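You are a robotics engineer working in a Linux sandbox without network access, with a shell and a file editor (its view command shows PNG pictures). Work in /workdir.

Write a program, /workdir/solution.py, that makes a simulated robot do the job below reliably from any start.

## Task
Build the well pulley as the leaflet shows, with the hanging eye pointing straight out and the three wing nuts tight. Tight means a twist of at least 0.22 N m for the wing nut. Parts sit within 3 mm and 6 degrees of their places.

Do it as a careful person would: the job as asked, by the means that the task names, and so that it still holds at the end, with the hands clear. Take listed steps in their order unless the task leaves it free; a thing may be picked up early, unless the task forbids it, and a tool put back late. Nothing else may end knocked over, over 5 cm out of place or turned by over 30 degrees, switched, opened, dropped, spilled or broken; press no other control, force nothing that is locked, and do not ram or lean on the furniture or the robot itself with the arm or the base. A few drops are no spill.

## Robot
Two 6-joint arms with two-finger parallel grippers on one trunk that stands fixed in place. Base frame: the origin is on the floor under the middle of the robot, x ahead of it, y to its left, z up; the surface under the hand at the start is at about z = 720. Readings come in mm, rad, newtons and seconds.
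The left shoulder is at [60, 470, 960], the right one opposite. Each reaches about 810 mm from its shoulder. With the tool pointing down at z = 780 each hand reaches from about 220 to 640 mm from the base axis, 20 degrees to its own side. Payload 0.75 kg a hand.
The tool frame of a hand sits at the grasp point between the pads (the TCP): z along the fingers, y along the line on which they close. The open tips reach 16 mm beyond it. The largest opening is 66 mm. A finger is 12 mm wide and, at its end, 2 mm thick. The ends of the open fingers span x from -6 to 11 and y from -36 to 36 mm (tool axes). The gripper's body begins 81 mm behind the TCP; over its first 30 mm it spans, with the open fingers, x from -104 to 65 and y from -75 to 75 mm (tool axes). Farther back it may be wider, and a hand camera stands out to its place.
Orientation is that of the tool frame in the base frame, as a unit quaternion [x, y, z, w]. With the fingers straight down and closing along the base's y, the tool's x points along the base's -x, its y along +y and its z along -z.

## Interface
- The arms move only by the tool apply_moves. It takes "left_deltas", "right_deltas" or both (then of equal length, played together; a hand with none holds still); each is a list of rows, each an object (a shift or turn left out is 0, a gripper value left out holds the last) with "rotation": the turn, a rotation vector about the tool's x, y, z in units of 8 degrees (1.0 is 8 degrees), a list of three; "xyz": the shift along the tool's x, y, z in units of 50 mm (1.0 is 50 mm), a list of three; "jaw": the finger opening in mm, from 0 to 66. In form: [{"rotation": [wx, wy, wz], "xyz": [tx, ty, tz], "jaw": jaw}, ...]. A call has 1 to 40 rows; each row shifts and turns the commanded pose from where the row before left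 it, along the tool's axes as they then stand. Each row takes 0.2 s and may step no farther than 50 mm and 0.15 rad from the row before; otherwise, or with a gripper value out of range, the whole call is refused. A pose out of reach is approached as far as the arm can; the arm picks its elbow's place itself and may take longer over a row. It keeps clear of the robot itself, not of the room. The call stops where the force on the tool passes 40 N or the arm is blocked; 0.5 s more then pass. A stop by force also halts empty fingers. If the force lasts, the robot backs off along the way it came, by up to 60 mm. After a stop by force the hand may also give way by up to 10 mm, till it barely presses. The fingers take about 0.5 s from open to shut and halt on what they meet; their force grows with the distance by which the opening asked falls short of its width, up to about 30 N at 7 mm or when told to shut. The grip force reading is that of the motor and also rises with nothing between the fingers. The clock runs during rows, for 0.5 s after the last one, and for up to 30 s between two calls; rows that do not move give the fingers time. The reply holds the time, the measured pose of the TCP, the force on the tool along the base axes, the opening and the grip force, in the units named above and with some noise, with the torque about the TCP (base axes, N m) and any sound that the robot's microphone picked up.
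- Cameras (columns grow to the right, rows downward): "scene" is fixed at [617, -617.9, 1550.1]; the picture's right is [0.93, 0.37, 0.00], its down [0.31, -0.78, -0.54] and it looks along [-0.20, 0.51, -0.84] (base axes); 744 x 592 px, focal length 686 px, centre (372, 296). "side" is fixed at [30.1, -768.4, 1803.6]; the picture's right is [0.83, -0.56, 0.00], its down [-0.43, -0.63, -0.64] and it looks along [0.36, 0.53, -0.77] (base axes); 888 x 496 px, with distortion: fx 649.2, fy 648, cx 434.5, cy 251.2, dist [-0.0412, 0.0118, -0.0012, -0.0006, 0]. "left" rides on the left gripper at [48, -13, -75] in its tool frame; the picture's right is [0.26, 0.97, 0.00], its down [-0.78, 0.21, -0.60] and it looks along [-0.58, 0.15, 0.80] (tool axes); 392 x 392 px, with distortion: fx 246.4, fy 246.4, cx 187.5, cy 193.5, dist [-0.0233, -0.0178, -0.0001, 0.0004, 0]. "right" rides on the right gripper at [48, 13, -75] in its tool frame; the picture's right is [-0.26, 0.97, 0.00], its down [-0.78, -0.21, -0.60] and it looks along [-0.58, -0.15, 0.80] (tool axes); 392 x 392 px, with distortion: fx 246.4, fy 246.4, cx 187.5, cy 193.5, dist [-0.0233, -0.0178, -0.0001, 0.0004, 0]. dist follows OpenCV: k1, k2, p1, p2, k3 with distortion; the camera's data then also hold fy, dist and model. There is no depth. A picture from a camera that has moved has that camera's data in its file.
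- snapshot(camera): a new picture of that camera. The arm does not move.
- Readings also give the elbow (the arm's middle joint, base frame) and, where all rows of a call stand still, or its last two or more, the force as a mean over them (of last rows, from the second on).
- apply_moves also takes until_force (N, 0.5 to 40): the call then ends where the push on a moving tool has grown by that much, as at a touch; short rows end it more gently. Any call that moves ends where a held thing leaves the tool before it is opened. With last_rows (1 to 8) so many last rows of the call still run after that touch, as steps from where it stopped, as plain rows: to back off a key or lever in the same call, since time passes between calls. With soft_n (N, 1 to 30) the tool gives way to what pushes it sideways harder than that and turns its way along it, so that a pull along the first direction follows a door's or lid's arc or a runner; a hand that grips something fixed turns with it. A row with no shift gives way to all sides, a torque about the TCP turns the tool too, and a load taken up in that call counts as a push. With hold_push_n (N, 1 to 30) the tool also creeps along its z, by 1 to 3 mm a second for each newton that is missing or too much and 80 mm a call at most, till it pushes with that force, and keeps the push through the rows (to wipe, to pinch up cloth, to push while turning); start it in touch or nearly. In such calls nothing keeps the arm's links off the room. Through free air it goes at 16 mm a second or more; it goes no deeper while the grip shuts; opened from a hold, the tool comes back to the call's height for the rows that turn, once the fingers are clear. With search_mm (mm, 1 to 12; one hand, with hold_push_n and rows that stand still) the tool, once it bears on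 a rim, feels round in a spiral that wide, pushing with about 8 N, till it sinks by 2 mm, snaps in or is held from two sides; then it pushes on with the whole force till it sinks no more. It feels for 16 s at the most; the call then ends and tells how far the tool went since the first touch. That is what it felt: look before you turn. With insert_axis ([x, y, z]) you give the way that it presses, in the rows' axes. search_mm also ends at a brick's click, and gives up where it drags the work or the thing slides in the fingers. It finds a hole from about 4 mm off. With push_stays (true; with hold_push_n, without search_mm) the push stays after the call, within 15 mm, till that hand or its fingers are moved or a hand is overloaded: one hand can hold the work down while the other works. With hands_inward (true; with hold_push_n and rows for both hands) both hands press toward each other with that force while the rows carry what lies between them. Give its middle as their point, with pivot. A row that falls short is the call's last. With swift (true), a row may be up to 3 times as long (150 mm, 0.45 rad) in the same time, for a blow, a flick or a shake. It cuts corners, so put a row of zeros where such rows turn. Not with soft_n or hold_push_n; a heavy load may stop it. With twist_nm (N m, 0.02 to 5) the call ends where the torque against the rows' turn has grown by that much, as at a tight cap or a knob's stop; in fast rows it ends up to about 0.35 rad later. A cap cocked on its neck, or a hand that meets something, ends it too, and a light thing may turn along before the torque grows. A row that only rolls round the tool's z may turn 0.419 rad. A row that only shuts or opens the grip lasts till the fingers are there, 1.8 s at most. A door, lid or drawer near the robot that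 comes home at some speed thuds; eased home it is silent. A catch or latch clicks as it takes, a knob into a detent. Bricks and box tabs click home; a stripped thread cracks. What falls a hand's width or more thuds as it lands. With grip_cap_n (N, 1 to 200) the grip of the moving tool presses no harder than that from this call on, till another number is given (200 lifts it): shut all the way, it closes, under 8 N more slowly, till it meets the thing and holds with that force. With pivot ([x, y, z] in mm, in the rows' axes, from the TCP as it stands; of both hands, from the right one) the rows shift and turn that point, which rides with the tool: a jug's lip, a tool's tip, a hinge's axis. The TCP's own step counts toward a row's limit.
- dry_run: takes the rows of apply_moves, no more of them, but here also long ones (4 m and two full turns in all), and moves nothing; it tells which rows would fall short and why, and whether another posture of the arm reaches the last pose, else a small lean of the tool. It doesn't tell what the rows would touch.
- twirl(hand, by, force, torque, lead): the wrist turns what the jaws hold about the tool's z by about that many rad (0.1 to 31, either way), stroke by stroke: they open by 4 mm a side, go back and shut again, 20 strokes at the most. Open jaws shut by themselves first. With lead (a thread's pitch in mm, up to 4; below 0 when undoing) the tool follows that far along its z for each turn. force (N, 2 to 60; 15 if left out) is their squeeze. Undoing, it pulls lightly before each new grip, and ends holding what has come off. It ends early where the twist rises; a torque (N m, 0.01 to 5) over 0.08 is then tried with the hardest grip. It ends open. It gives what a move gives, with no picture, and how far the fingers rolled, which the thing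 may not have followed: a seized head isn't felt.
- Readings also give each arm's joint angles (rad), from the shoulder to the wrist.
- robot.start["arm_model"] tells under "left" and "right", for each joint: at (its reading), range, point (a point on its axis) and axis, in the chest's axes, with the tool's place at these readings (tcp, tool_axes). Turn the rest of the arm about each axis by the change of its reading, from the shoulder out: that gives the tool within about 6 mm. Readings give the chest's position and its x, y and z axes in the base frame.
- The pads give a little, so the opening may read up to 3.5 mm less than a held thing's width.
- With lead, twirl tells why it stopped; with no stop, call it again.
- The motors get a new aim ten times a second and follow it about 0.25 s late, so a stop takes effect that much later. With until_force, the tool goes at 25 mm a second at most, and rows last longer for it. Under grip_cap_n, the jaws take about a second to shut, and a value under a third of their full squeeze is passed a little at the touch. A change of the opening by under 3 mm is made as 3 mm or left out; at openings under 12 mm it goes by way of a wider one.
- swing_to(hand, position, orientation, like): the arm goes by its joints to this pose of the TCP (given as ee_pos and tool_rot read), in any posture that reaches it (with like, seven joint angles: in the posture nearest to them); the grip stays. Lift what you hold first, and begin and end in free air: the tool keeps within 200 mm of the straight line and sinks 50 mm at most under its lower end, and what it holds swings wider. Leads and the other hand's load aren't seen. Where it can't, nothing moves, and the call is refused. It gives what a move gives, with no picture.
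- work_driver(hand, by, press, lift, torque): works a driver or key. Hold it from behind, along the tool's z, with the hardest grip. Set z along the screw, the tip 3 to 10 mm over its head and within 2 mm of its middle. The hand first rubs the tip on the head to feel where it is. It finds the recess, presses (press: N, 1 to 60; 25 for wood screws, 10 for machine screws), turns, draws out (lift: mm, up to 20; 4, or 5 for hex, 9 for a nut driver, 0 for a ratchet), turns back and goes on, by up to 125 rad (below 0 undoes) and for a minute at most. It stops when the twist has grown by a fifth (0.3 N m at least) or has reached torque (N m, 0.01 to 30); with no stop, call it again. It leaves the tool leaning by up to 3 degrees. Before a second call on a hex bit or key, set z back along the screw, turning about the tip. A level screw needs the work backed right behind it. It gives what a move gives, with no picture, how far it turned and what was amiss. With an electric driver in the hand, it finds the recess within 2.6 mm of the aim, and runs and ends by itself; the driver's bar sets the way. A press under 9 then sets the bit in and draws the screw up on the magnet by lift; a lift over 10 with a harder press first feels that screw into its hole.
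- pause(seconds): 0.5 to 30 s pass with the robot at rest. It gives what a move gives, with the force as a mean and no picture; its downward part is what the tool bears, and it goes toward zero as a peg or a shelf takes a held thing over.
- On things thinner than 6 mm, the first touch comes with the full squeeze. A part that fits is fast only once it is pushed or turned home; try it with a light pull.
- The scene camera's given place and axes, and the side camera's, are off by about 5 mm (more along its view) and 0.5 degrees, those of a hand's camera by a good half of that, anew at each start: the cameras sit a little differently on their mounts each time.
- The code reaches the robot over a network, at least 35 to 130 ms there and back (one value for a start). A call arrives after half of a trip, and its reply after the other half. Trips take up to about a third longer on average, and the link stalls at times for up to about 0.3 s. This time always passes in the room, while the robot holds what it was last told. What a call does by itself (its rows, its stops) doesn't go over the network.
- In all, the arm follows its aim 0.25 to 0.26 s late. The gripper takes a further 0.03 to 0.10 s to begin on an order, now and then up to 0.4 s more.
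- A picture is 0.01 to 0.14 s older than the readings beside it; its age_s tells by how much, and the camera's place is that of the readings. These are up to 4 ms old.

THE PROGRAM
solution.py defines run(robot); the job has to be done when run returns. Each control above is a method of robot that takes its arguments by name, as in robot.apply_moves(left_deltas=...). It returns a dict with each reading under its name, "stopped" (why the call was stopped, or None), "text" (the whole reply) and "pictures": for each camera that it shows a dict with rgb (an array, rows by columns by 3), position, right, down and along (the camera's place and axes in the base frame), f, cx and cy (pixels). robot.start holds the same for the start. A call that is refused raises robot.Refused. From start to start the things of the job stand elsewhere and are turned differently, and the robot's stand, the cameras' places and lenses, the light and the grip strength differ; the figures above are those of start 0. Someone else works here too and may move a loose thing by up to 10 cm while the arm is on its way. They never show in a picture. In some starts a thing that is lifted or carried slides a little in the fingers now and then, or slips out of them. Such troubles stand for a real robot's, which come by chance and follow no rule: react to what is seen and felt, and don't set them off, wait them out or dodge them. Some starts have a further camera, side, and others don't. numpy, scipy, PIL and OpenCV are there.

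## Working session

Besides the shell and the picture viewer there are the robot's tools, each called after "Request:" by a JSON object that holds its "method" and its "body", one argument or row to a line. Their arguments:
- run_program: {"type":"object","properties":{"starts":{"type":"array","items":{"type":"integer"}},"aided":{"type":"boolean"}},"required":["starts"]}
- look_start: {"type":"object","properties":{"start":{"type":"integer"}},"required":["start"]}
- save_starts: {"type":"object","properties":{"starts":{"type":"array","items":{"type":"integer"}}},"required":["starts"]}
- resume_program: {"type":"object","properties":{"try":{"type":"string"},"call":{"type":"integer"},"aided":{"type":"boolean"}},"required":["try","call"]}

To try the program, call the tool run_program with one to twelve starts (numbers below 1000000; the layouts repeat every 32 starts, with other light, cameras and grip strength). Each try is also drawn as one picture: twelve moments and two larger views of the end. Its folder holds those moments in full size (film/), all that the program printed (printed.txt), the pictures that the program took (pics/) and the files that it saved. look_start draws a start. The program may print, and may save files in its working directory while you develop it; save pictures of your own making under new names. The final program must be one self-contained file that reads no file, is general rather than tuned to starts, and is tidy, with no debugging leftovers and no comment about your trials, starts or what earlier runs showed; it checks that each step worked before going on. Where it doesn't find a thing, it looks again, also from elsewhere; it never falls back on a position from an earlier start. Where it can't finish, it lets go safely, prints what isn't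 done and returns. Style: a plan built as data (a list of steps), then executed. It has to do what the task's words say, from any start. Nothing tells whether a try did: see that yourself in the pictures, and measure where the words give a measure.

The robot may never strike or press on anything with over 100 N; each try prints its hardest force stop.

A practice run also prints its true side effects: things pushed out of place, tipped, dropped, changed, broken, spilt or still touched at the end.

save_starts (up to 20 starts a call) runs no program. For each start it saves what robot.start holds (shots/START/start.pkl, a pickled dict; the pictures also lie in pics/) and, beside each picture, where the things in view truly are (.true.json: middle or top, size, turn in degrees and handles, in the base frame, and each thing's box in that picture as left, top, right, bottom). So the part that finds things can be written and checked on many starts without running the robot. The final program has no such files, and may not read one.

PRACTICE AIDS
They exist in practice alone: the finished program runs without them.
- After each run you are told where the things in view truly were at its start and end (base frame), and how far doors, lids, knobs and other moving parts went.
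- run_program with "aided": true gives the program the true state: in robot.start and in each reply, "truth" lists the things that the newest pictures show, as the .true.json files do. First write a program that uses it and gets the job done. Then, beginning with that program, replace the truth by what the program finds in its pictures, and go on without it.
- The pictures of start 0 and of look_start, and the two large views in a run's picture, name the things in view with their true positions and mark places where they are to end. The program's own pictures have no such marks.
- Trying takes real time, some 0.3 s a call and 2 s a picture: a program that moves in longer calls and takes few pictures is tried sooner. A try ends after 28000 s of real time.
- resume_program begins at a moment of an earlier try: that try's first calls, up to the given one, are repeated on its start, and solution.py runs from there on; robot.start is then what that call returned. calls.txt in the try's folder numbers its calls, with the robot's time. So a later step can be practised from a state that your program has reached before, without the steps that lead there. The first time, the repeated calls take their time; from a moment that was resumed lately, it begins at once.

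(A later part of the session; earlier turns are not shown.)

```bash
cd /workdir; cat src/p1_geometry.py src/p2_arm.py src/p4_motion.py
```

```text
"""Builds the well pulley with two arms.

The hand cameras fit the outlines of known shapes. One Kalman filter holds the places of all things and the
errors of both arms, so that every picture also calibrates the arm that took it. Lengths are in mm, angles in rad.
"""
import os

os.environ.setdefault("OPENBLAS_NUM_THREADS", "1")

from contextlib import suppress
from dataclasses import dataclass
from functools import cached_property

import cv2
import numpy as np
from scipy.spatial import ConvexHull, cKDTree

cv2.setNumThreads(1)

# ---------------------------------------------------------------------------------------------------- geometry

DEG = np.pi / 180
X, Y, Z = np.eye(3)
TABLE = 720.0
norm = np.linalg.norm


def vec(*values):
    return np.array(values, float)


def unit(v):
    return v / np.maximum(norm(v, axis=-1, keepdims=True), 1e-12)


def cross(a, b):
    return a[..., [1, 2, 0]] * b[..., [2, 0, 1]] - a[..., [2, 0, 1]] * b[..., [1, 2, 0]]


def skew(v):
    return np.array([[0, -v[2], v[1]], [v[2], 0, -v[0]], [-v[1], v[0], 0]])


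def rot(v):
    """The rotation matrix of a rotation vector."""
    return cv2.Rodrigues(np.array(v, float))[0]


def rotvec(R):
    """The rotation vector of a rotation matrix."""
    w = vec(R[2, 1] - R[1, 2], R[0, 2] - R[2, 0], R[1, 0] - R[0, 1]) / 2
    sine, cosine = norm(w), (np.trace(R) - 1) / 2
    if sine < 1e-4:
        return w if cosine > 0 else cv2.Rodrigues(R)[0].ravel()
    return w * np.arctan2(sine, cosine) / sine


def wrap(angle, period=2 * np.pi):
    return (angle + period / 2) % period - period / 2


def heading(v):
    return np.arctan2(v[1], v[0])


def level(angle):
    return vec(np.cos(angle), np.sin(angle), 0)


def between(a, b):
    return np.arctan2(norm(cross(a, b)), a @ b)


def swing(a, b):
    """The shortest rotation that takes direction a to direction b."""
    axis = cross(a, b)
    if norm(axis) < 1e-9:
        axis = cross(a, X if abs(a[0]) < 0.9 else Y)
    return rot(unit(axis) * between(a, b))


def quaternion_matrix(quat):
    x, y, z, w = unit(vec(*quat))
    return np.eye(3) + 2 * w * skew((x, y, z)) + 2 * skew((x, y, z)) @ skew((x, y, z))


@dataclass(frozen=True)
class Pose:
    """A frame, or a stack of frames."""
    p: np.ndarray
    R: np.ndarray

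    def __matmul__(self, other):
        return Pose(self.p + (self.R @ other.p[..., None])[..., 0], self.R @ other.R)

    def __getitem__(self, index):
        return Pose(self.p[index], self.R[index])

    def inv(self):
        return Pose(-self.R.T @ self.p, self.R.T)

    def out(self, points):
        """Points of this frame in the outer frame."""
        return points @ self.R.T + self.p

    def into(self, points):
        return (points - self.p) @ self.R

    def shifted(self, by):
        return Pose(self.p + by, self.R)

    def turned(self, R, about=None):
        about = self.p if about is None else about
        return Pose(about + R @ (self.p - about), R @ self.R)

    def nudged(self, twist):
        return Pose(self.p + twist[:3], rot(twist[3:]) @ self.R)

    def toward(self, other, share):
        return Pose(self.p + (other.p - self.p) * share, rot(rotvec(other.R @ self.R.T) * share) @ self.R)

    @property
    def axis(self):
        return self.R[..., 2]

    @property
    def yaw(self):
        return heading(self.R[:, 0])

    @property
    def tilt(self):
        return between(self.axis, Z)


def flat(p, yaw=0.0):
    return Pose(vec(*p), rot(Z * yaw))


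def stack(poses):
    return Pose(np.array([pose.p for pose in poses]), np.array([pose.R for pose in poses]))


def box(size, centre):
    return vec(*centre) + np.array([(i, j, k) for i in (-1, 1) for j in (-1, 1) for k in (-1, 1)]) * vec(*size) / 2


def lathe(profile, at=(0, 0), sides=24):
    """The corners of a solid of revolution with this (radius, height) profile."""
    a = np.arange(sides) * 2 * np.pi / sides
    grow = 2 / (1 + np.cos(np.pi / sides))
    return np.vstack([np.c_[at[0] + grow * r * np.cos(a), at[1] + grow * r * np.sin(a), np.full(sides, z)]
                      for r, z in profile])


def rod(a, b, radius, sides=8):
    a, b = vec(*a), vec(*b)
    return Pose(a, swing(Z, unit(b - a))).out(lathe([(radius, 0), (radius, norm(b - a))], sides=sides))


def circle(centre, radius, step=1.5):
    """Points and tangents along a level circle."""
    a = np.linspace(0, 2 * np.pi, max(14, int(2 * np.pi * radius / step)), endpoint=False)
    return (vec(*centre) + radius * np.c_[np.cos(a), np.sin(a), 0 * a], np.c_[-np.sin(a), np.cos(a), 0 * a])


def line(a, b, step=1.5):
    a, b = vec(*a), vec(*b)
    n = max(1, int(norm(b - a) / step))
    return a + np.outer((np.arange(n) + 0.5) / n, b - a), np.tile(unit(b - a), (n, 1))


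class Shape:
    """A rigid shape: convex solids, round holes (centre, radius, facing) and round wires (curve, radius).

    `fillers` are further solids that hide and collide but have no outline of their own; `hollows` are solids
    that have an outline but hide nothing.
    """

    def __init__(self, solids, holes=(), wires=(), fillers=(), hollows=(), step=1.5, creases=True):
        self.corners = np.vstack([*solids, *fillers, *hollows])
        self.centre = (self.corners.max(0) + self.corners.min(0)) / 2
        self.radius = norm(self.corners - self.centre, axis=1).max()
        self.solids = [*solids, *fillers]
        planes = [np.unique(ConvexHull(solid).equations.round(4), axis=0) for solid in self.solids]
        self.planes, self.planes_by_solid = np.vstack(planes), planes
        self.first_plane = np.cumsum([0] + [len(p) for p in planes[:-1]])
        rows = [row for solid in (*solids, *hollows) for row in self._edges(solid, step)]
        for centre, radius, facing in holes:
            points, tangents = circle(centre, radius, min(step, 1.5))
            rows += [(p, t, Z * facing, Z * 0, 2 * np.pi * radius / len(points)) for p, t in zip(points, tangents)]
        self.points, self.tangents, self.face_a, self.face_b, self.lengths = map(np.array, zip(*rows))
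        self.rim = ~self.face_b.any(1)
        self.crease = ((self.face_a * self.face_b).sum(1) < 0.6) & creases
        self.wires = wires
        cloud = np.vstack([self.corners, *([row[0] for row in self._edges(solid, 2 * step)] for solid in self.solids)])
        self.cloud = cloud[np.unique(np.rint(cloud / min(2 * step, 5)), axis=0, return_index=True)[1]]

    @staticmethod
    def _edges(solid, step):
        hull = ConvexHull(solid)
        for i, triangle in enumerate(hull.simplices):
            for k, j in enumerate(hull.neighbors[i]):
                a, b = hull.equations[i, :3], hull.equations[j, :3]
                if j > i and a @ b < 0.99999:
                    ends = solid[np.delete(triangle, k)]
                    points, tangents = line(*ends, step)
                    yield from ((p, t, a, b, norm(ends[1] - ends[0]) / len(points)) for p, t in zip(points, tangents))

    def distance(self, points):
        """About how far points lie outside the shape; below zero inside."""
        heights = points @ self.planes[:, :3].T + self.planes[:, 3]
        return np.maximum.reduceat(heights, self.first_plane, axis=1).min(1)

    def hides(self, points, eye, grow=-0.15):
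        """Which points the shape hides from an eye."""
        hidden = np.zeros(len(points), bool)
        way = eye - points
        along = np.clip(((self.centre - points) * way).sum(1) / (way * way).sum(1), 0, 1)
        near = norm(points + way * along[:, None] - self.centre, axis=1) < self.radius + max(grow, 0)
        if near.any():
            heights = points[near] @ self.planes[:, :3].T + self.planes[:, 3] - grow
            slopes = way[near] @ self.planes[:, :3].T
            meets = -heights / np.where(slopes == 0, 1e-9, slopes)
            enters = np.maximum.reduceat(np.where(slopes < 0, meets, 0), self.first_plane, axis=1)
            leaves = np.minimum.reduceat(np.where(slopes >= 0, meets, 1), self.first_plane, axis=1)
            hidden[near] = (np.maximum(enters, 0) < np.minimum(leaves, 1)).any(1)
        return hidden

    def outline(self, eye):
        """The edges that an eye sees: points, tangents, outward directions (zero on creases) and lengths."""
        sight = eye - self.points
        a, b = (sight * self.face_a).sum(1) > 0, (sight * self.face_b).sum(1) > 0
        i = np.flatnonzero(np.where(self.rim, a, (a != b) | (a & self.crease)))
        outward = (self.face_a[i] + self.face_b[i]) * ((a != b) & ~self.rim)[i, None]
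        parts = [(self.points[i], self.tangents[i], outward, self.lengths[i])]
        for (points, tangents), radius in self.wires:
            side = unit(cross(tangents, eye - points))
            lengths = np.full(len(points), norm(points[1] - points[0]))
            parts += [(points + s * radius * side, tangents, s * side, lengths) for s in (-1, 1)]
        parts = [np.concatenate(column) for column in zip(*parts)]
        seen = ~self.hides(parts[0], eye, -0.4 if self.wires else -0.15)
        return [column[seen] for column in parts]


# ------------------------------------------------------------------------------------------------------- the kit

PITCH = 75.0          # from stud to stud
STUD_TOP = 55.0       # heights over the foot of the studded strap
PLATE = 4.0
EYE_REACH = 43.3      # from the axis of the eye's tube to the middle of its ring
WING = [(6.0, 2.0), (11.0, 2.0), (19.7, 10.9), (19.9, 17.2), (17.5, 19.9), (12.3, 19.9), (6.3, 9.0)]


def tube(radius, length, bore):
    return Shape([lathe([(radius, 0), (radius, length)])], [((0, 0, length), bore, 1), ((0, 0, 0), bore, -1)])


def ring_of_rods(centre, radius, thickness, count):
    corners = [vec(*centre) + radius * level(a) for a in np.linspace(0, 2 * np.pi, count + 1)]
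    return [rod(a, b, thickness, 6) for a, b in zip(corners, corners[1:])]


def wheel_shape():
    ends = np.linspace(0, 2 * np.pi, 17)
    rim = [np.array([r * level(a) + Z * z for r in (45.9, 56) for a in pair for z in (4, 22)])
           for pair in zip(ends, ends[1:])]
    spokes = [(level(a) * 16 + Z * 13, level(a) * 44 + Z * 13) for a in (np.arange(4) + 0.5) * np.pi / 2]
    holes = [((0, 0, 13 + facing * half), r, facing) for facing in (1, -1) for r, half in ((8.2, 13), (45, 9.1))]
    return Shape([lathe([(15, 0), (15, 26)])], holes, [(line(a, b, 3), 3.3) for a, b in spokes],
                 rim + [rod(a, b, 3.1, 6) for a, b in spokes], [lathe([(56, 4), (56, 22.2)], sides=48)], step=3)


def peg(x, y, radius, top):
    return lathe([(radius, 9), (radius, top)], (x, y), 10)


SHAPES = {
    "mat": Shape([box((270, 160, 5), (0, 0, 2.5))], step=6, creases=False),
    "parts board": Shape([box((180, 210, 9), (0, 0, 4.5))], step=5, fillers=[
        *(peg(x, -72, 3, 15) for x in (-58, 0, 58)), peg(-58, -5, 3.2, 25), peg(-58, 65, 3.2, 25), peg(0, 65, 3.2, 25),
        *(solid for x in (0, 58) for solid in (box((9, 36, 8), (x, -5, 13)), peg(x, -5, 3.2, 20.5)))]),
    "wheel board": Shape([box((220, 210, 9), (0, 0, 4.5))], step=5, fillers=[
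        peg(45, 0, 5, 19), *(box((56, 8, 8), (-70, y, 13)) for y in (-50, 50))]),
    "leaflet": Shape([np.array([(x, y, z) for x in (-211, 211) for y, z in ((0, 0), (155, 268), (197, 0))])], step=8),
    "stand": Shape([box((200, 1300, 120), (95, 0, 60))], step=10),
    "clutter": Shape([np.array([(x, y, z) for x in (-300, 300) for y, z in ((0, 0), (60, 150), (300, 150), (300, 0))])],
                     step=10),
    "studded strap": Shape([box((180, 44, PLATE), (0, 0, PLATE / 2))] + [
        lathe([(4, PLATE), (4, STUD_TOP - 1.3), (3.1, STUD_TOP)], (x, 0), 16) for x in (-PITCH, 0, PITCH)], step=2),
    "drilled strap": Shape([box((180, 44, PLATE), (0, 0, PLATE / 2))], [
        ((x, 0, z), 5, facing) for x in (-PITCH, 0, PITCH) for z, facing in ((PLATE, 1), (0, -1))], step=2),
    "washer": tube(14, 4, 4.6),
    "bush": tube(7.9, 27, 4.6),
    "sleeve": tube(8, 35, 4.8),
    "wheel": wheel_shape(),
    "eye": Shape([lathe([(10.4, 0), (10.4, 35)])], [((0, 0, 35), 4.8, 1), ((0, 0, 0), 4.8, -1)],
                 [(circle((EYE_REACH, 0, 17.5), 18, 2.5), 3.8), (line((11, 0, 17.5), (21, 0, 17.5), 2), 4.8)],
                 ring_of_rods((EYE_REACH, 0, 17.5), 18, 3.3, 12) + [rod((9, 0, 17.5), (24, 0, 17.5), 4.5)]),
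    "nut": Shape([lathe([(8, 0), (7, 9)])] + [
        np.array([(s * x, y, z) for x, z in WING for y in (-1.6, 1.6)]) for s in (-1, 1)],
        [((0, 0, 9), 4.1, 1), ((0, 0, 0), 4.1, -1)]),
}


# ------------------------------------------------------------------------------------------------------ the arms

DOWN = np.diag([-1.0, 1.0, -1.0])


def hand_axes(yaw, tilt=0.0, lean=0.0):
    """Fingers down with the camera looking along yaw; tilt lifts the tips that way, lean lifts them to the left."""
    return rot(Z * yaw) @ rot(-Y * tilt) @ rot(X * lean) @ DOWN


def finger_solids(side):
    """One finger of the shut gripper in tool axes."""
    blade = [(-1.5, 0, 16), (8, 0, 16), (-1.5, 2, 16), (8, 2, 16), (-17, 0, -52), (22, 0, -52),
             (-17, 22, -52), (22, 22, -52)]
    root = box((42, 34, 38), (3, 17, -62))
    return [np.array(blade, float) * (1, side, 1), root * (1, side, 1)]


FINGERS = {side: Shape(finger_solids(side)) for side in (-1, 1)}
BODY = Shape([box((56, 150, 32), (0, 0, -96)), box((50, 70, 45), (40, 0, -103)), box((90, 56, 55), (-60, 0, -122)),
              rod((0, 0, -110), (0, 0, -235), 42)], step=8)


class Arm:
    """The geometry of one arm. Joints: waist, shoulder, elbow, forearm roll, wrist pitch, wrist roll."""

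    LOW = vec(-2.6, -0.9, 0.26, -2.9, 0.25, -2.98)
    HIGH = vec(2.6, 1.39, 2.7, 2.9, 2.12, 2.98)
    # How far each error of the arm is expected to lie from zero.
    SPREAD = np.r_[vec(1.5, 0.6, 0.7, 3.8, 1.8, 3.0) * DEG,      # joint offsets
                   vec(0.3, 0.3, 0.3) * DEG,                      # sag of shoulder, elbow and wrist
                   5.0, 2.0, 1.0, vec(0.15, 0.15) * DEG,          # place and lean of the base
                   1.0, 1.0,                                      # lengths of the links
                   vec(0.4, 0.4, 0.4), vec(0.1, 0.1, 0.1) * DEG,  # what is left, which changes as the arm moves
                   vec(2, 2, 2), vec(0.3, 0.3, 0.3) * DEG]        # the camera on its mount
    REST, MOUNT = slice(16, 22), slice(22, 28)

    def __init__(self, start, name):
        model = start["arm_model"][name]
        points = np.array(model["point"])
        self.name = name
        self.shoulder = vec(*start["chest position"]) + points[1] @ np.array(start["chest axes"])
        self.upper, self.fore = norm(points[3] - points[1]), norm(points[5] - points[3])
        self.palm = norm(model["tcp"] - points[5])
        self.mount = self.read(start).inv() @ camera_pose(start["pictures"][name])
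        self.errors = np.zeros(len(self.SPREAD))

    def read(self, reply):
        return Pose(vec(*reply[f"{self.name}_ee_pos"]), quaternion_matrix(reply[f"{self.name}_tool_rot"]))

    def chain(self, q):
        """The tool's pose, and a point on and the direction of each joint's axis."""
        waist = rot(Z * q[0])
        upper, fore = waist @ rot(Y * q[1]), waist @ rot(Y * (q[1] + q[2]))
        pitched = fore @ rot(Z * q[3]) @ rot(Y * q[4])
        elbow = self.shoulder + self.upper * upper[:, 2]
        wrist = elbow + self.fore * fore[:, 2]
        tool = Pose(wrist + self.palm * pitched[:, 2], pitched @ rot(Z * q[5]))
        return (tool, np.array([self.shoulder, self.shoulder, elbow, wrist, wrist, wrist]),
                np.array([Z, waist[:, 1], waist[:, 1], fore[:, 2], pitched[:, 1], pitched[:, 2]]))

    def forward(self, q):
        return self.chain(q)[0]

    def inverse(self, tool):
        """The joints that the readings would show at this pose; out of reach, the elbow comes out straight."""
        x, y, z = np.moveaxis(tool.p - self.palm * tool.axis - self.shoulder, -1, 0)
        cosine = (x * x + y * y + z * z - self.upper ** 2 - self.fore ** 2) / (2 * self.upper * self.fore)
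        waist, elbow = np.arctan2(y, x), np.arccos(np.clip(cosine, -1, 1))
        shoulder = (np.arctan2(np.hypot(x, y), z)
                    - np.arctan2(self.fore * np.sin(elbow), self.upper + self.fore * np.cos(elbow)))
        side = np.stack([-np.sin(waist), np.cos(waist), 0 * x], -1)
        fore = np.sin(shoulder + elbow)[..., None] * cross(side, Z) + np.cos(shoulder + elbow)[..., None] * Z
        W = np.stack([cross(side, fore), side, fore], -2) @ tool.R
        return np.stack([waist, shoulder, elbow, np.arctan2(W[..., 1, 2], W[..., 0, 2]),
                         np.arccos(np.clip(W[..., 2, 2], -1, 1)), np.arctan2(W[..., 2, 1], -W[..., 2, 0])], -1)

    @staticmethod
    def load(q):
        """Gravity's torque on shoulder, elbow and wrist, as shares of the greatest."""
        wrist = np.sin(q[1] + q[2]) * np.cos(q[4]) + np.cos(q[1] + q[2]) * np.sin(q[4]) * np.cos(q[3])
        elbow = 0.8 * np.sin(q[1] + q[2]) + 0.2 * wrist
        return vec(0.6 * np.sin(q[1]) + 0.4 * elbow, elbow, wrist)

    def offsets(self, q):
        offsets = self.errors[:6].copy()
        offsets[[1, 2, 4]] += self.errors[6:9] * self.load(q)
        return offsets

    def true(self, q, twists=False):
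        """Where the tool truly is at these readings; with twists, also how that changes with each error."""
        tool, points, axes = self.chain(q + self.offsets(q))
        joints = np.vstack([cross(axes, tool.p - points).T, axes.T])
        small = np.zeros((6, 13))
        small[:3, :3] = np.eye(3)
        small[:, 3:5] = np.vstack([-skew(tool.p - self.shoulder), np.eye(3)])[:, :2]
        small[:3, 5], small[:3, 6] = unit(points[2] - points[1]), axes[3]
        small[:, 7:] = np.eye(6)
        tool = tool.nudged(small @ self.errors[9:22])
        return (tool, np.hstack([joints, joints[:, [1, 2, 4]] * self.load(q), small])) if twists else tool

    def true_mount(self):
        return self.mount.nudged(self.errors[self.MOUNT])

    def solve(self, tool):
        """The readings at which the tool truly has this pose."""
        aim = tool
        for _ in range(3):
            q = self.inverse(aim)
            q = q - self.offsets(q)
            aim = tool @ self.true(q).inv() @ aim if q[2] > 0.1 else aim
        return q

    def reaches(self, q):
        return bool(np.all(q >= self.LOW) and np.all(q <= self.HIGH))

    def strain(self, tools):
        """How awkward each pose of a stack is for the arm; infinite where it has no room left to correct itself."""
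        q = self.inverse(tools) - self.errors[:6]
        spare = np.minimum((q - self.LOW) / vec(0.05, 0.05, 0.13, 0.3, 0.07, 0.12),
                           (self.HIGH - q) / vec(0.05, 0.03, 0.1, 0.3, 0.1, 0.12)).min(-1)
        over = np.maximum(0, np.stack([1.5 * (0.7 - q[..., 2]), 2.5 * (0.55 - q[..., 4]), 2 * (q[..., 4] - 1.8),
                                       0.6 * (np.abs(q[..., 3]) - 1.3), 0.3 * (np.abs(q[..., 5]) - 1.6), 12 * (1 - spare)]))
        tilts = np.arccos(np.clip(-tools.axis[..., 2], -1, 1))
        return np.where(spare > 0.25, (tilts / (45 * DEG)) ** 2 + over.sum(0), np.inf)


# -------------------------------------------------------------------------------------------------------- motion

class Trouble(Exception):
    """A step went wrong; the message says what was seen or felt."""


class Hand(Arm):
    """An arm with its command. Friction leaves each joint short of its aim, so the aim is made to lead it."""

    FRICTION = vec(0.14, 1.1, 0.45, 0.2, 0.2, 0.2) * DEG
    SCATTER = vec(0.03, 0.12, 0.08, 0.08, 0.06, 0.1) * DEG
    LEAST_STEP = vec(0.012, 0.05, 0.05, 0.04, 0.035, 0.1) * DEG

    def __init__(self, start, name):
        super().__init__(start, name)
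        self.q = self.inverse(self.read(start))
        self.aim = self.q.copy()
        self.way = np.zeros(6)                              # the direction in which each joint was last sent
        self.drag = np.c_[np.zeros(6), self.FRICTION]       # for each joint: the lead's middle and its half width
        self.drag_cov = np.array([np.diag([(0.3 * DEG + 0.2 * f) ** 2, (0.2 * f) ** 2]) for f in self.FRICTION])
        self.width = self.gripped = start[f"{name}_grip_width"]
        self.sent, self.travel = np.zeros(6, bool), 0.0     # the joints that the last move sent, and its length
        self.grip_force = start[f"{name}_finger_force"]
        self.force = vec(*start[f"{name}_ft_force"])
        self.torque = vec(*start[f"{name}_wrist_torque"])

    @property
    def tool(self):
        return self.true(self.q)

    def lead(self, q, way):
        return self.drag[:, 0] + self.drag[:, 1] * way + vec(0, -0.8 * DEG * self.load(q)[0], 0, 0, 0, 0)

    def learn(self, sent, travel):
        """Learns the leads from where the joints that were sent have come to rest in free air."""
        misses = self.aim - self.q - self.lead(self.q, self.way)
        for j in np.flatnonzero(sent):
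            cov, row = self.drag_cov[j], vec(1, self.way[j])
            cov[0, 0] += self.SCATTER[j] ** 2 * (0.7 + travel / 20)
            gain = cov @ row / (row @ cov @ row + self.SCATTER[j] ** 2)
            self.drag[j] += gain * np.clip(misses[j], -1.5 * DEG, 1.5 * DEG)
            cov -= np.outer(gain, row @ cov)
        self.drag[:, 1] = np.clip(self.drag[:, 1], 0.4 * self.FRICTION, 2 * self.FRICTION)

    def aims_for(self, path):
        """The aims that make the joints follow a path, and which joints it moves."""
        aims, aim, here, sent = [], self.aim, self.q.copy(), np.zeros(6, bool)
        for q in path:
            moves = np.abs(q - here) > self.LEAST_STEP
            self.way[moves] = np.sign(q - here)[moves]
            here[moves] = q[moves]
            aim = np.where(moves, np.clip(q + self.lead(q, self.way), self.LOW - 0.04, self.HIGH + 0.025), aim)
            aims.append(aim)
            sent |= moves
        return aims, sent

    def rows_for(self, aims):
        """The rows that take the command through these aims; a step that is too long for a row is halved."""
        rows, aims = [], list(aims)
        while aims:
            change, step = np.abs(aims[0] - self.aim), self.forward(self.aim).inv() @ self.forward(aims[0])
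            if change.max() > 0.41 or norm(step.p) > 46 or (change[:5].max() > 1e-9 and norm(rotvec(step.R)) > 0.145):
                aims.insert(0, (self.aim + aims[0]) / 2)
            else:
                rows.append({"xyz": (step.p / 50).round(6).tolist(), "rotation": (rotvec(step.R) / (8 * DEG)).round(6).tolist()})
                self.aim = aims.pop(0)
        return rows

    def restart(self):
        """After a call that ended early, the command lies where the tool is."""
        self.aim, self.way = self.q.copy(), np.zeros(6)
        self.unsettle()

    def unsettle(self):
        """Has the leads learnt anew, as when the load has changed."""
        self.drag_cov[:, 0, 0] += (0.5 * self.FRICTION) ** 2

    def correction(self, goal, point, slack):
        """Joints that bring a point of the tool to its place at goal, sparing the stiff joints where they can.

        Slack is the error that matters little: sideways, in height and in angle. The place goes before the angle.
        """
        tool, twists = self.true(self.q, twists=True)
        jacobian = twists[:, :6].copy()
        jacobian[:3] -= skew(tool.R @ point) @ jacobian[3:]
        weights = 1 / np.repeat(slack, (2, 1, 3))
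        turn = rotvec(goal.R @ tool.R.T)
        error = np.r_[goal.out(point) - tool.out(point), unit(turn) * min(norm(turn), 4 * DEG)] * weights
        jacobian *= weights[:, None]
        used = np.ones(6, bool)
        for _ in range(6):
            step = np.zeros(6)
            a = jacobian[:, used]
            step[used] = np.linalg.solve(a.T @ a + np.diag((6 * self.FRICTION[used] / DEG) ** 2), a.T @ error)
            least = self.LEAST_STEP * np.where(step * self.way < 0, vec(1.5, 3, 3, 1.5, 1.5, 2), 1.01)
            barred = np.where(step > 0, self.q + step > self.HIGH, self.q + step < self.LOW)
            short = np.where(used, np.abs(step) / least * ~barred, np.inf)
            if short.min() >= 1:
                break
            used[short.argmin()] = False
        return self.q + step * used


class Rig:
    """The robot with its two hands and what is known of the room."""

    def __init__(self, robot, kinds):
        self.robot = robot
        self.hands = {name: Hand(robot.start, name) for name in ("left", "right")}
        self.left, self.right = self.hands.values()
        self.tracker = Tracker(self.hands, kinds)
        self.reply = robot.start

    def joints(self):
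        return {name: hand.q for name, hand in self.hands.items()}

    def where(self, thing):
        return self.tracker.pose_of(thing, self.joints())

    def _note_joints(self, hand, q):
        before, after = hand.forward(hand.q), hand.forward(q)
        hand.q = q
        travel = norm(after.p - before.p) + 100 * norm(rotvec(after.R @ before.R.T))
        self.tracker.arm_moved(hand.name, travel)
        return travel

    def note(self, reply):
        self.reply = reply
        for name, hand in self.hands.items():
            hand.width, hand.grip_force = reply[f"{name}_grip_width"], reply[f"{name}_finger_force"]
            hand.force, hand.torque = vec(*reply[f"{name}_ft_force"]), vec(*reply[f"{name}_wrist_torque"])
            hand.travel = self._note_joints(hand, hand.inverse(hand.read(reply)))

    def send(self, hand, rows, **options):
        for first in range(0, len(rows), 40):
            try:
                self.note(self.robot.apply_moves(**{f"{hand.name}_deltas": rows[first:first + 40]}, **options))
                why = self.reply["stopped"] or next((why for key, why in self.reply.items() if "out of reach" in key), None)
            except self.robot.Refused as refusal:
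                why = refusal
            if why:
                hand.restart()
                # A stop sets the command to the measured pose; else a swing to that pose does.
                if why is not self.reply["stopped"]:
                    with suppress(self.robot.Refused):
                        self.robot.swing_to(hand=hand.name, position=self.reply[f"{hand.name}_ee_pos"],
                                            orientation=self.reply[f"{hand.name}_tool_rot"])
                raise Trouble(f"the {hand.name} hand did not get there: {why}")

    def follow(self, hand, path, jaw=None, rest=1, free=True):
        """Takes the joints along a path, a row for each of its points. In free air the leads are learnt."""
        aims, hand.sent = hand.aims_for(path)
        rows = hand.rows_for(aims) + [{} for _ in range(rest)]
        if jaw is not None:
            rows[0]["jaw"] = float(jaw)
        self.send(hand, rows)
        if free:
            hand.learn(hand.sent, hand.travel)

    def straight(self, hand, goal, pace=20.0, **options):
        """Takes the tool in a straight line to a true pose, at about pace mm a row."""
        start = hand.tool
        length = norm(goal.p - start.p) + 200 * norm(rotvec(goal.R @ start.R.T))
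        self.follow(hand, [hand.solve(start.toward(goal, share)) for share in eased(length / pace)], **options)

    def settle(self, hand, goal, point=Z * 14, within=(0.4, 1.0), tries=8, free=True):
        """Corrects the tool till a point of it is within so many mm of its place, sideways and in height."""
        for attempt in range(tries + 1):
            miss = hand.tool.out(point) - goal.out(point)
            turned = norm(rotvec(goal.R @ hand.tool.R.T))
            if norm(miss[:2]) < within[0] and abs(miss[2]) < within[1] and turned < 2 * DEG:
                return True
            if attempt < tries:
                self.follow(hand, [hand.correction(goal, point, (within[0] / 2, within[1], 0.8 * DEG))], free=free)
        return False

    def relax(self, hand, back=0.7):
        """Takes the push out of an arm where it stands, and pulls back by a share of what its friction holds."""
        hand.way *= -back
        self.send(hand, hand.rows_for([hand.q + hand.lead(hand.q, hand.way)]))

    def set_jaw(self, hand, width, **options):
        self.send(hand, [{"jaw": float(width)}, {}], **options)

    def view(self, hand):
        picture = self.robot.snapshot(camera=hand.name)["pictures"][hand.name]
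        self._note_joints(hand, hand.inverse(camera_pose(picture) @ hand.mount.inv()))
        view = View(hand.name, picture, self.joints(), {name: each.width for name, each in self.hands.items()})
        self.tracker.mask_fingers(view)
        return view

    def look(self, hand, things=None):
        view = self.view(hand)
        self.tracker.update([view], things)
        return view


def eased(steps):
    """Shares of a way, from the first step to 1, with shorter steps at both ends."""
    if steps < 2.5:
        return np.linspace(0, 1, int(steps) + 2)[1:]
    t = np.linspace(0, 1, int(steps * 1.3) + 3)[1:]
    return 0.4 * t + 0.6 * t * t * (3 - 2 * t)
```

```bash
cd /workdir; cat src/p3_vision.py
```

```text
# ------------------------------------------------------------------------------------------------------ pictures

BINS = 8


def ramp(value, none, full):
    return np.clip((value - none) / (full - none), 0, 1)


# How well a colour (lightness, warmth, redness) suits a material.
TINTS = {
    "wood": lambda light, warm, red: ramp(warm, 0.35, 0.55) * ramp(2 * red - warm, 0.35, 0.1),
    "rubber": lambda light, warm, red: ramp(light, 1.42, 1.25) * ramp(warm, 0.3, 0.15),
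    "red": lambda light, warm, red: ramp(2 * red - warm, 0.1, 0.35),
    "brass": lambda light, warm, red: ramp(warm, 0.8, 1.1) * ramp(warm - 2 * red, 0, 0.3),
    "black": lambda light, warm, red: ramp(light, 1.35, 1.05) * ramp(warm, 0.6, 0.4),
    "pale": lambda light, warm, red: ramp(light, 1.15, 1.4) * ramp(warm, 0.45, 0.25),
    "grey": lambda light, warm, red: ramp(light, 0.75, 0.95) * ramp(warm, 0.65, 0.4),
}


def camera_pose(picture):
    u, _, v = np.linalg.svd(np.array([picture["right"], picture["down"], picture["along"]], float).T)
    return Pose(vec(*picture["position"]), u @ v)


def sample(image, pixels, how=cv2.INTER_LINEAR):
    """The image's values at a rows x columns x 2 array of pixel positions; zero outside."""
    return cv2.remap(image, pixels.astype(np.float32), None, how)


class View:
    """A picture, with the state of the arms when it was taken."""

    def __init__(self, name, picture, joints, jaws):
        self.name, self.joints, self.jaws = name, joints, jaws
        self.pose = camera_pose(picture)
        self.f = vec(picture["f"], picture.get("fy", picture["f"]))
        self.middle = vec(picture["cx"], picture["cy"]) - 0.5
        self.dist = vec(*picture.get("dist", np.zeros(5)))
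        self.rgb = np.asarray(picture["rgb"])[..., :3]
        smooth = cv2.GaussianBlur(self.rgb.astype(np.float32), (0, 0), 0.8)
        logs = np.log(smooth + 14)
        # Lightness, warmth and redness; the last two hardly change in a shadow.
        self.colour = np.dstack([np.sqrt(smooth.mean(2) + 12) / 8, 1.2 * (logs[..., 0] - logs[..., 2]),
                                 1.2 * (logs[..., 0] - logs[..., 1])])
        self.free = np.zeros(self.rgb.shape[:2], np.uint8)
        self.free[2:-2, 2:-2] = 1
        self._ridges = None

    def pixels(self, points):
        local = self.pose.into(points)
        xy = local[..., :2] / np.maximum(local[..., 2:], 1e-2)
        r2 = np.minimum((xy * xy).sum(-1, keepdims=True), 1.6)
        k1, k2, p1, p2, k3 = self.dist
        slant = 2 * (xy @ vec(p2, p1))[..., None]
        return self.f * (xy * (1 + r2 * (k1 + r2 * (k2 + r2 * k3)) + slant) + r2 * vec(p2, p1)) + self.middle

    def gradients(self, points):
        """How column and row change with the place of each point: n x 2 x 3."""
        local = self.pose.into(points)
        g = np.zeros((len(points), 2, 3))
        g[:, 0, 0] = g[:, 1, 1] = 1
        g[:, :, 2] = -local[:, :2] / local[:, 2:]
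        return (g * self.f[:, None] / local[:, 2, None, None]) @ self.pose.R.T

    def shows(self, points):
        """Which points lie in the picture, and not behind the hand's own fingers."""
        u = np.rint(np.clip(self.pixels(points), 0, vec(*self.free.shape[::-1]) - 1)).astype(int)
        return (self.free[u[..., 1], u[..., 0]] > 0) & (self.pose.into(points)[..., 2] > 20)

    def ridges(self):
        """How strong an edge of each direction is at each pixel, from 0 to 1."""
        if self._ridges is None:
            gx, gy = (cv2.Sobel(self.colour, -1, *order, scale=1 / 8) for order in ((1, 0), (0, 1)))
            xx, xy, yy = (gx * gx).sum(2), (gx * gy).sum(2), (gy * gy).sum(2)
            total = xx + yy + 1e-9
            strength = np.clip((np.sqrt(total) - 0.012) / 0.05, 0, 1)
            self._ridges = np.array([
                strength * ((xx * c * c + 2 * xy * c * s + yy * s * s) / total) ** 3
                for c, s, _ in map(level, np.arange(BINS) * np.pi / BINS)], np.float32)
        return self._ridges

    def edge_support(self, pixels, normals):
        """The strength of an edge with each normal at pixel positions (... x n x 2)."""
        height, width = self.free.shape
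        bins = np.rint(np.arctan2(normals[:, 1], normals[:, 0]) * BINS / np.pi).astype(int) % BINS
        column = np.clip(pixels[..., 0] + 0.5, 0, width - 1).astype(int)
        row = np.clip(pixels[..., 1] + 0.5, 0, height - 1).astype(int)
        return self.ridges()[bins, row, column]

    def tint(self, material):
        return TINTS[material](*np.moveaxis(self.colour, 2, 0))

    def wood_edges(self, pixels, normals, reach):
        """How far along each outward normal the wood ends for good, and how clearly."""
        steps = np.arange(-reach - 8, reach + 8) + 0.5
        grid = pixels[:, None] + steps[:, None] * normals[:, None]
        wood, free = sample(self.tint("wood"), grid), sample(self.free, grid, 0) > 0
        means = np.lib.stride_tricks.sliding_window_view((wood - 0.5) * free, 8, 1).mean(2)
        beyond = np.cumsum((wood * free)[:, ::-1], 1)[:, ::-1]
        drops = means[:, :-8] - means[:, 8:] - 0.2 * np.c_[beyond[:, 16:], 0 * beyond[:, 0]]
        return drops.argmax(1) - reach, ramp(drops.max(1), 0.5, 0.75), np.zeros(len(pixels))

    def nearest_edges(self, pixels, normals, reach):
        """How far along each normal the nearest clear edge lies, how clear it is, and its step in lightness."""
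        steps = np.arange(-reach - 1, reach + 1.01, 0.5)
        grid = pixels[:, None] + steps[:, None] * normals[:, None]
        sideways = (normals[:, ::-1] * (-1, 1))[:, None]
        profile = sum(sample(self.colour, grid + k * sideways) for k in (-1, 0, 1)) / 3
        slopes = profile[:, 2:] - profile[:, :-2]
        size, steps = norm(slopes, axis=2), steps[1:-1]
        inner = size[:, 1:-1]
        peaks = (inner > size[:, 2:]) & (inner >= size[:, :-2]) & (sample(self.free, grid[:, 2:-2], 0) > 0)
        scores = peaks * np.sqrt(np.minimum(inner, 0.15)) * np.exp(-0.5 * (steps[1:-1] / (0.8 * reach)) ** 2)
        i, j = np.arange(len(pixels)), scores.argmax(1) + 1
        before, at, after = size[i, j - 1], size[i, j], size[i, j + 1]
        offsets = steps[j] + np.clip(0.25 * (before - after) / np.minimum(before - 2 * at + after, -1e-9), -0.5, 0.5)
        return offsets, np.clip((at - 0.015) / 0.05, 0, 1) * (scores.max(1) > 0), slopes[i, j, 0]


@dataclass
class Edges:
    """The outline of one thing in one picture."""
    points: np.ndarray
    pixels: np.ndarray
    normals: np.ndarray
    gradients: np.ndarray
    outer: np.ndarray
    weights: np.ndarray


def edges_in(view, shape, pose, hiders=()):
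    """The edges of a shape that a view should show; hiders are (shape, pose) pairs that may be in the way."""
    points, tangents, outward, lengths = shape.outline(pose.into(view.pose.p))
    points = pose.out(points)
    keep = view.shows(points)
    for other, where in hiders:
        if keep.any():
            keep[keep] = ~other.hides(where.into(points[keep]), where.into(view.pose.p), 0.6)
    points = points[keep]
    gradients = view.gradients(points)
    along = np.einsum("nij,nj->ni", gradients, tangents[keep] @ pose.R.T)
    normals = unit(along)[:, ::-1] * (-1, 1)
    side = np.einsum("ni,nij,nj->n", normals, gradients, outward[keep] @ pose.R.T)
    normals[side < 0] *= -1
    return Edges(points, view.pixels(points), normals, gradients, side != 0, norm(along, axis=1) * lengths[keep])


def edge_share(scenes, shape, pose):
    """How much of a shape's outline lies on edges in some (view, hiders) pairs."""
    outlines = [(view, edges_in(view, shape, pose, hiders)) for view, hiders in scenes]
    found = sum(view.edge_support(edges.pixels, edges.normals) @ edges.weights for view, edges in outlines)
    return found / (40 + sum(edges.weights.sum() for _, edges in outlines))


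# --------------------------------------------------------------------------------------------------- the tracker

class Thing:
    """Something in the room. Its pose is kept in the axes of its holder: a hand, another thing or none."""

    def __init__(self, kind, slot):
        self.kind, self.shape, self.slot = kind, SHAPES[kind], slot
        self.pose = None
        self.holder = None
        self.origin = None     # the pose from which it was last taken
        self.lost_at = None    # where it was last known to be, while it is missing
        self.tries = 0
        self.support = 0.0     # the share of its outline that the last pictures bore out
        self.shown = 0.0       # the length of that outline in pixels
        self.least_support = 0.2 if kind == "nut" else 0.3     # a bright nut has faint edges


@dataclass
class Misfit:
    """How far the edges of a thing lie off in a picture; columns @ states is how that changes with the filter's state."""
    thing: Thing
    edges: Edges
    offsets: np.ndarray
    clarity: np.ndarray
    weights: np.ndarray
    columns: np.ndarray
    states: np.ndarray


def twist_about_origin(centre):
    """Turns a shift and a turn about a centre into the same motion about the origin."""
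    return np.block([[np.eye(3), skew(centre)], [np.zeros((3, 3)), np.eye(3)]])


class Tracker:
    """An iterated Kalman filter over the errors of the arms and the poses of the things."""

    CORRELATION = 25.0     # edge pixels that count as one measurement
    EDGE_NOISE = 0.4
    SWELL = 0.8            # by how many pixels a thing may look too large or too small, as its background has it

    def __init__(self, arms, kinds):
        self.arms = arms
        width = len(Arm.SPREAD)
        self.arm_slots = {name: slice(i * width, (i + 1) * width) for i, name in enumerate(arms)}
        # Blur makes light areas look larger, by an amount of each camera's own.
        self.glow_slots = {name: 2 * width + i for i, name in enumerate(arms)}
        self.glow = dict.fromkeys(arms, 0.0)
        first = 2 * width + 2
        self.things = [Thing(kind, slice(first + 6 * i, first + 6 * i + 6)) for i, kind in enumerate(kinds)]
        self.cov = np.diag(np.r_[Arm.SPREAD, Arm.SPREAD, 0.4, 0.4, np.ones(6 * len(kinds))] ** 2)
        # Over the table, an arm's errors add up to only some millimetres at the fingertips.
        for name, arm in arms.items():
            tool, twists = self._tool_twists(name, arm.inverse(Pose(vec(450, 0.75 * arm.shoulder[1], TABLE + 60), DOWN)))
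            for row, noise in zip(twist_about_origin(-tool.p)[:3] @ twists, (2.5, 3.5, 3.5)):
                self._take_in(row, 0.0, noise)

    def _take_in(self, row, surprise, noise):
        """One measurement: how it changes with the state, by how much it differs from what was expected, and its noise."""
        gain = self.cov @ row / (row @ self.cov @ row + noise ** 2)
        self.cov = self.cov - np.outer(gain, row @ self.cov)
        self._apply(gain * surprise)

    def touch(self, thing, ground, joints, height):
        """Takes in that a thing's foot has come to bear at a height in the axes of another thing."""
        (pose, twists), (frame, others) = (self._thing_twists(each, joints) for each in (thing, ground))
        row = frame.axis @ twist_about_origin(-pose.p)[:3] @ (twists - others)
        self._take_in(row, np.clip(height - frame.into(pose.p)[2], -3, 3), 0.6)

    def known(self):
        return [thing for thing in self.things if thing.pose is not None and getattr(thing.holder, "pose", 0) is not None]

    def pose_of(self, thing, joints):
        holder = thing.holder
        if holder is None:
            return thing.pose
        return (holder.true(joints[holder.name]) if isinstance(holder, Arm) else self.pose_of(holder, joints)) @ thing.pose

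    def put(self, thing, pose, spread, holder=None, seen_by=None):
        """Starts a thing's estimate afresh; spread holds the doubts in its three shifts and three turns.

        A loose thing also shares the errors of the view that it was seen by.
        """
        thing.pose, thing.holder = pose, holder
        shared = np.zeros((6, len(self.cov)))
        if seen_by is not None:
            shared = twist_about_origin(-pose.out(thing.shape.centre)) @ self.aim(seen_by) * (vec(*spread) > 0.002)[:, None]
        self.cov[thing.slot, :] = shared @ self.cov
        self.cov[:, thing.slot] = self.cov[thing.slot, :].T
        self.cov[thing.slot, thing.slot] = shared @ self.cov @ shared.T + np.diag(vec(*spread) ** 2)

    def state(self):
        return ([arm.errors.copy() for arm in self.arms.values()], dict(self.glow), self.cov.copy(),
                [(thing.pose, thing.support, thing.shown) for thing in self.things])

    def restore(self, state):
        errors, glow, cov, fits = state
        self.glow, self.cov = dict(glow), cov.copy()
        for arm, saved in zip(self.arms.values(), errors):
            arm.errors = saved.copy()
        for thing, fit in zip(self.things, fits):
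            thing.pose, thing.support, thing.shown = fit

    def doubt(self, thing, spread, riders=()):
        """Allows for a thing to have moved by about so much, and some others along with it."""
        moves = np.zeros((len(self.cov), 6))
        for each in (thing, *riders):
            moves[each.slot] = twist_about_origin(thing.pose.out(thing.shape.centre) - each.pose.out(each.shape.centre))
        self.cov += moves * vec(*spread) ** 2 @ moves.T

    def arm_moved(self, name, travel):
        """What was learnt about the arm's error at one place fades with the way that it has gone (mm)."""
        keep = np.exp(-travel / 80)
        first = self.arm_slots[name].start
        rest = slice(first + Arm.REST.start, first + Arm.REST.stop)
        self.arms[name].errors[Arm.REST] *= keep
        self.cov[rest, :] *= keep
        self.cov[:, rest] *= keep
        self.cov[rest, rest] += np.diag(Arm.SPREAD[Arm.REST] ** 2) * (1 - keep * keep)

    def _tool_twists(self, name, q):
        tool, columns = self.arms[name].true(q, twists=True)
        twists = np.zeros((6, len(self.cov)))
        first = self.arm_slots[name].start
        twists[:, first:first + columns.shape[1]] = twist_about_origin(tool.p) @ columns
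        return tool, twists

    def aim(self, view):
        """Puts a hand's view where its camera truly is; returns how that changes with the filter's state."""
        tool, twists = self._tool_twists(view.name, view.joints[view.name])
        view.pose = tool @ self.arms[view.name].true_mount()
        last = self.arm_slots[view.name].stop
        twists[:, last - 6:last] = twist_about_origin(view.pose.p) @ np.kron(np.eye(2), tool.R)
        return twists

    def _thing_twists(self, thing, joints):
        holder = thing.holder
        if holder is None:
            frame, twists = flat(Z * 0), np.zeros((6, len(self.cov)))
        elif isinstance(holder, Arm):
            frame, twists = self._tool_twists(holder.name, joints[holder.name])
        else:
            frame, twists = self._thing_twists(holder, joints)
        pose = frame @ thing.pose
        twists[:, thing.slot] = twist_about_origin(pose.out(thing.shape.centre)) @ np.kron(np.eye(2), frame.R)
        return pose, twists

    def _apply(self, change):
        for name, arm in self.arms.items():
            arm.errors += change[self.arm_slots[name]]
            self.glow[name] += change[self.glow_slots[name]]
        for thing in self.known():
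            twist = change[thing.slot]
            thing.pose = thing.pose.turned(rot(twist[3:]), thing.pose.out(thing.shape.centre)).shifted(twist[:3])

    def fingers(self, name, view):
        tool = self.arms[name].true(view.joints[name])
        return [(shape, tool.shifted(tool.R[:, 1] * side * view.jaws[name] / 2)) for side, shape in FINGERS.items()]

    def mask_fingers(self, view):
        self.aim(view)
        covered = np.zeros_like(view.free)
        for shape, pose in self.fingers(view.name, view):
            for solid in shape.solids:
                points = np.linspace(solid[:, None], solid[None], 9).reshape(-1, 3)
                points = pose.out(points)
                points = points[view.pose.into(points)[:, 2] > 4]
                if len(points):
                    outline = cv2.convexHull(np.clip(view.pixels(points), -3000, 3000).astype(np.int32))
                    cv2.fillConvexPoly(covered, outline, 1)
        dark = cv2.morphologyEx((view.colour[..., 0] < 1.05).astype(np.uint8), cv2.MORPH_OPEN, np.ones((3, 3)))
        covered |= cv2.dilate(covered, np.ones((11, 11))) & dark
        view.free &= 1 - cv2.dilate(covered, np.ones((5, 5)))

    def hiders(self, view, but=None):
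        pairs = [(thing.shape, self.pose_of(thing, view.joints)) for thing in self.known() if thing is not but]
        return pairs + [pair for name in self.arms if name != view.name for pair in self.fingers(name, view)]

    def _outlines(self, views, things):
        """For each view and thing: the edges, and how they move with the filter's state."""
        found = []
        for view in views:
            camera = self.aim(view)
            hiders = self.hiders(view)
            own = {id(thing): i for i, thing in enumerate(self.known())}
            for thing in things:
                pose, twists = self._thing_twists(thing, view.joints)
                centre = view.pose.into(pose.out(thing.shape.centre))
                if norm(centre) - thing.shape.radius > 380 or centre[2] + thing.shape.radius < 0.6 * norm(centre):
                    continue
                others = [pair for i, pair in enumerate(hiders) if i != own[id(thing)]]
                edges = edges_in(view, thing.shape, pose, others)
                if edges.weights.sum() > 25:
                    found.append((view, thing, edges, twists - camera))
        return found

    @staticmethod
    def _pixel_twists(edges):
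        """How each edge point moves in the picture with a motion about the origin: n x 2 x 6."""
        return np.concatenate([edges.gradients, cross(edges.points[:, None], edges.gradients)], axis=2)

    def _search(self, outlines):
        """The change of state that lays the outlines best on edges, along the three most doubtful directions."""
        values, vectors = np.linalg.eigh(self.cov)
        root = vectors * np.sqrt(np.maximum(values, 0))
        picked = [np.arange(len(edges.points))[::1 + len(edges.points) // 90] for _, _, edges, _ in outlines]
        moves = [self._pixel_twists(edges)[i] @ (twists @ root) for (_, _, edges, twists), i in zip(outlines, picked)]
        across = np.vstack([np.einsum("ni,nik->nk", edges.normals[i], move)
                            for (_, _, edges, _), i, move in zip(outlines, picked, moves)])
        squares, directions = np.linalg.eigh(across.T @ across / len(across))
        sizes, directions = np.sqrt(np.abs(squares[::-1])), directions.T[::-1]
        if sizes[0] < 0.9:
            return np.zeros(len(root)), sizes[0]
        counts = np.clip(np.ceil(sizes[:3] * 2.8 / 1.2), 0, (16, 14, 6)).astype(int)
        grid = np.stack(np.meshgrid(*[np.linspace(-2.8, 2.8, 2 * n + 1) * (n > 0) for n in counts]), -1).reshape(-1, 3)
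        grid = grid[norm(grid, axis=1) < 3.3]
        scores = np.zeros(len(grid))
        for (view, _, edges, _), i, move in zip(outlines, picked, moves):
            pixels = edges.pixels[i] + np.einsum("nik,gk->gni", move @ directions[:3].T, grid)
            scores += view.edge_support(pixels, edges.normals[i]).mean(1) * np.sqrt(edges.weights.sum())
        best = grid[np.argmax(scores * np.exp(-0.01 * (grid ** 2).sum(1)))]
        return root @ (best @ directions[:3]), sizes[0]

    def _measure(self, outlines, reach):
        """The misfits of outlines against the edges within so many pixels of them."""
        rows = []
        for view, thing, edges, twists in outlines:
            if reach > 8:
                offsets, clarity, lighter = view.wood_edges(edges.pixels, edges.normals, reach)
                clarity *= edges.outer
            else:
                offsets, clarity, lighter = view.nearest_edges(edges.pixels, edges.normals, reach)
            weights = edges.weights / self.CORRELATION / self.EDGE_NOISE ** 2
            pairs = cKDTree(edges.pixels).query_pairs(3.5, output_type="ndarray")
            apart = np.abs(((edges.pixels[pairs[:, 0]] - edges.pixels[pairs[:, 1]]) * edges.normals[pairs[:, 0]]).sum(1))
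            weights[np.unique(pairs[apart > 1.2])] *= 0.25
            glow = -np.clip(lighter / 0.12, -1, 1)
            columns = np.c_[np.einsum("ni,nik->nk", edges.normals, self._pixel_twists(edges)), glow]
            states = np.vstack([twists, np.eye(1, len(self.cov), self.glow_slots[view.name])])
            rows.append(Misfit(thing, edges, offsets - glow * self.glow[view.name], clarity, weights, columns, states))
        return rows

    def update(self, views, things=None, rough=False):
        """Fits things (all known ones, unless named) to pictures. One that the pictures don't bear out is left.

        A rough fit, of the boards alone, may begin far off and goes by their colour at first.
        """
        things = [thing for thing in (self.known() if things is None else things) if thing.kind != "leaflet"]
        for thing in things:
            thing.support = thing.shown = 0.0
        while things:
            saved = self.state()
            self.cov = self._fit(views, things, rough)
            doubted = [thing for thing in things if thing.shown > 0 and thing.support < thing.least_support]
            if not doubted:
                break
            verdicts = [(thing.support, thing.shown) for thing in doubted]
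            self.restore(saved)
            for thing, verdict in zip(doubted, verdicts):
                thing.support, thing.shown = verdict
            things = [thing for thing in things if thing not in doubted]
        for view in views:
            self.aim(view)

    def _fit(self, views, things, rough):
        outlines = self._outlines(views, things)
        if not outlines:
            return self.cov
        total, doubt = (np.zeros(len(self.cov)), 5) if rough else self._search(outlines)
        self._apply(total)
        for reach in [45, 30, 20, 12] * rough + [8, 6] * bool(doubt > 6) + [5, 4] * bool(doubt > 2) + [3, 2, 2]:
            rows = self._measure(self._outlines(views, things), reach)
            change, misses = np.zeros(len(total)), [row.offsets for row in rows]
            for _ in range(4):
                information, pull, swells = np.zeros_like(self.cov), np.zeros(len(total)), []
                for row, miss in zip(rows, misses):
                    trust = row.weights * row.clarity / (1 + (miss / (0.4 * reach)) ** 2) ** 2 * (2 / reach) ** 2
                    outer = trust * row.edges.outer
                    swells.append(outer / (outer.sum() + self.SWELL ** -2))
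                    weighted = row.columns.T * trust - np.outer(outer @ row.columns, swells[-1])
                    information += row.states.T @ (weighted @ row.columns) @ row.states
                    pull += row.states.T @ (weighted @ row.offsets)
                cov = np.linalg.solve(np.eye(len(total)) + self.cov @ information, self.cov)
                change = cov @ (pull + information @ total) - total
                misses = [row.offsets - row.columns @ (row.states @ change) for row in rows]
                misses = [miss - row.edges.outer * (swell @ miss) for row, miss, swell in zip(rows, misses, swells)]
            self._apply(change)
            total = total + change
        for thing in things:
            fits = [(row.edges.weights, row.clarity * (np.abs(miss) < 1.2)) for row, miss in zip(rows, misses) if row.thing is thing]
            thing.shown = sum(lengths.sum() for lengths, _ in fits)
            thing.support = sum(lengths @ good for lengths, good in fits) / max(thing.shown, 1)
        return (cov + cov.T) / 2
```

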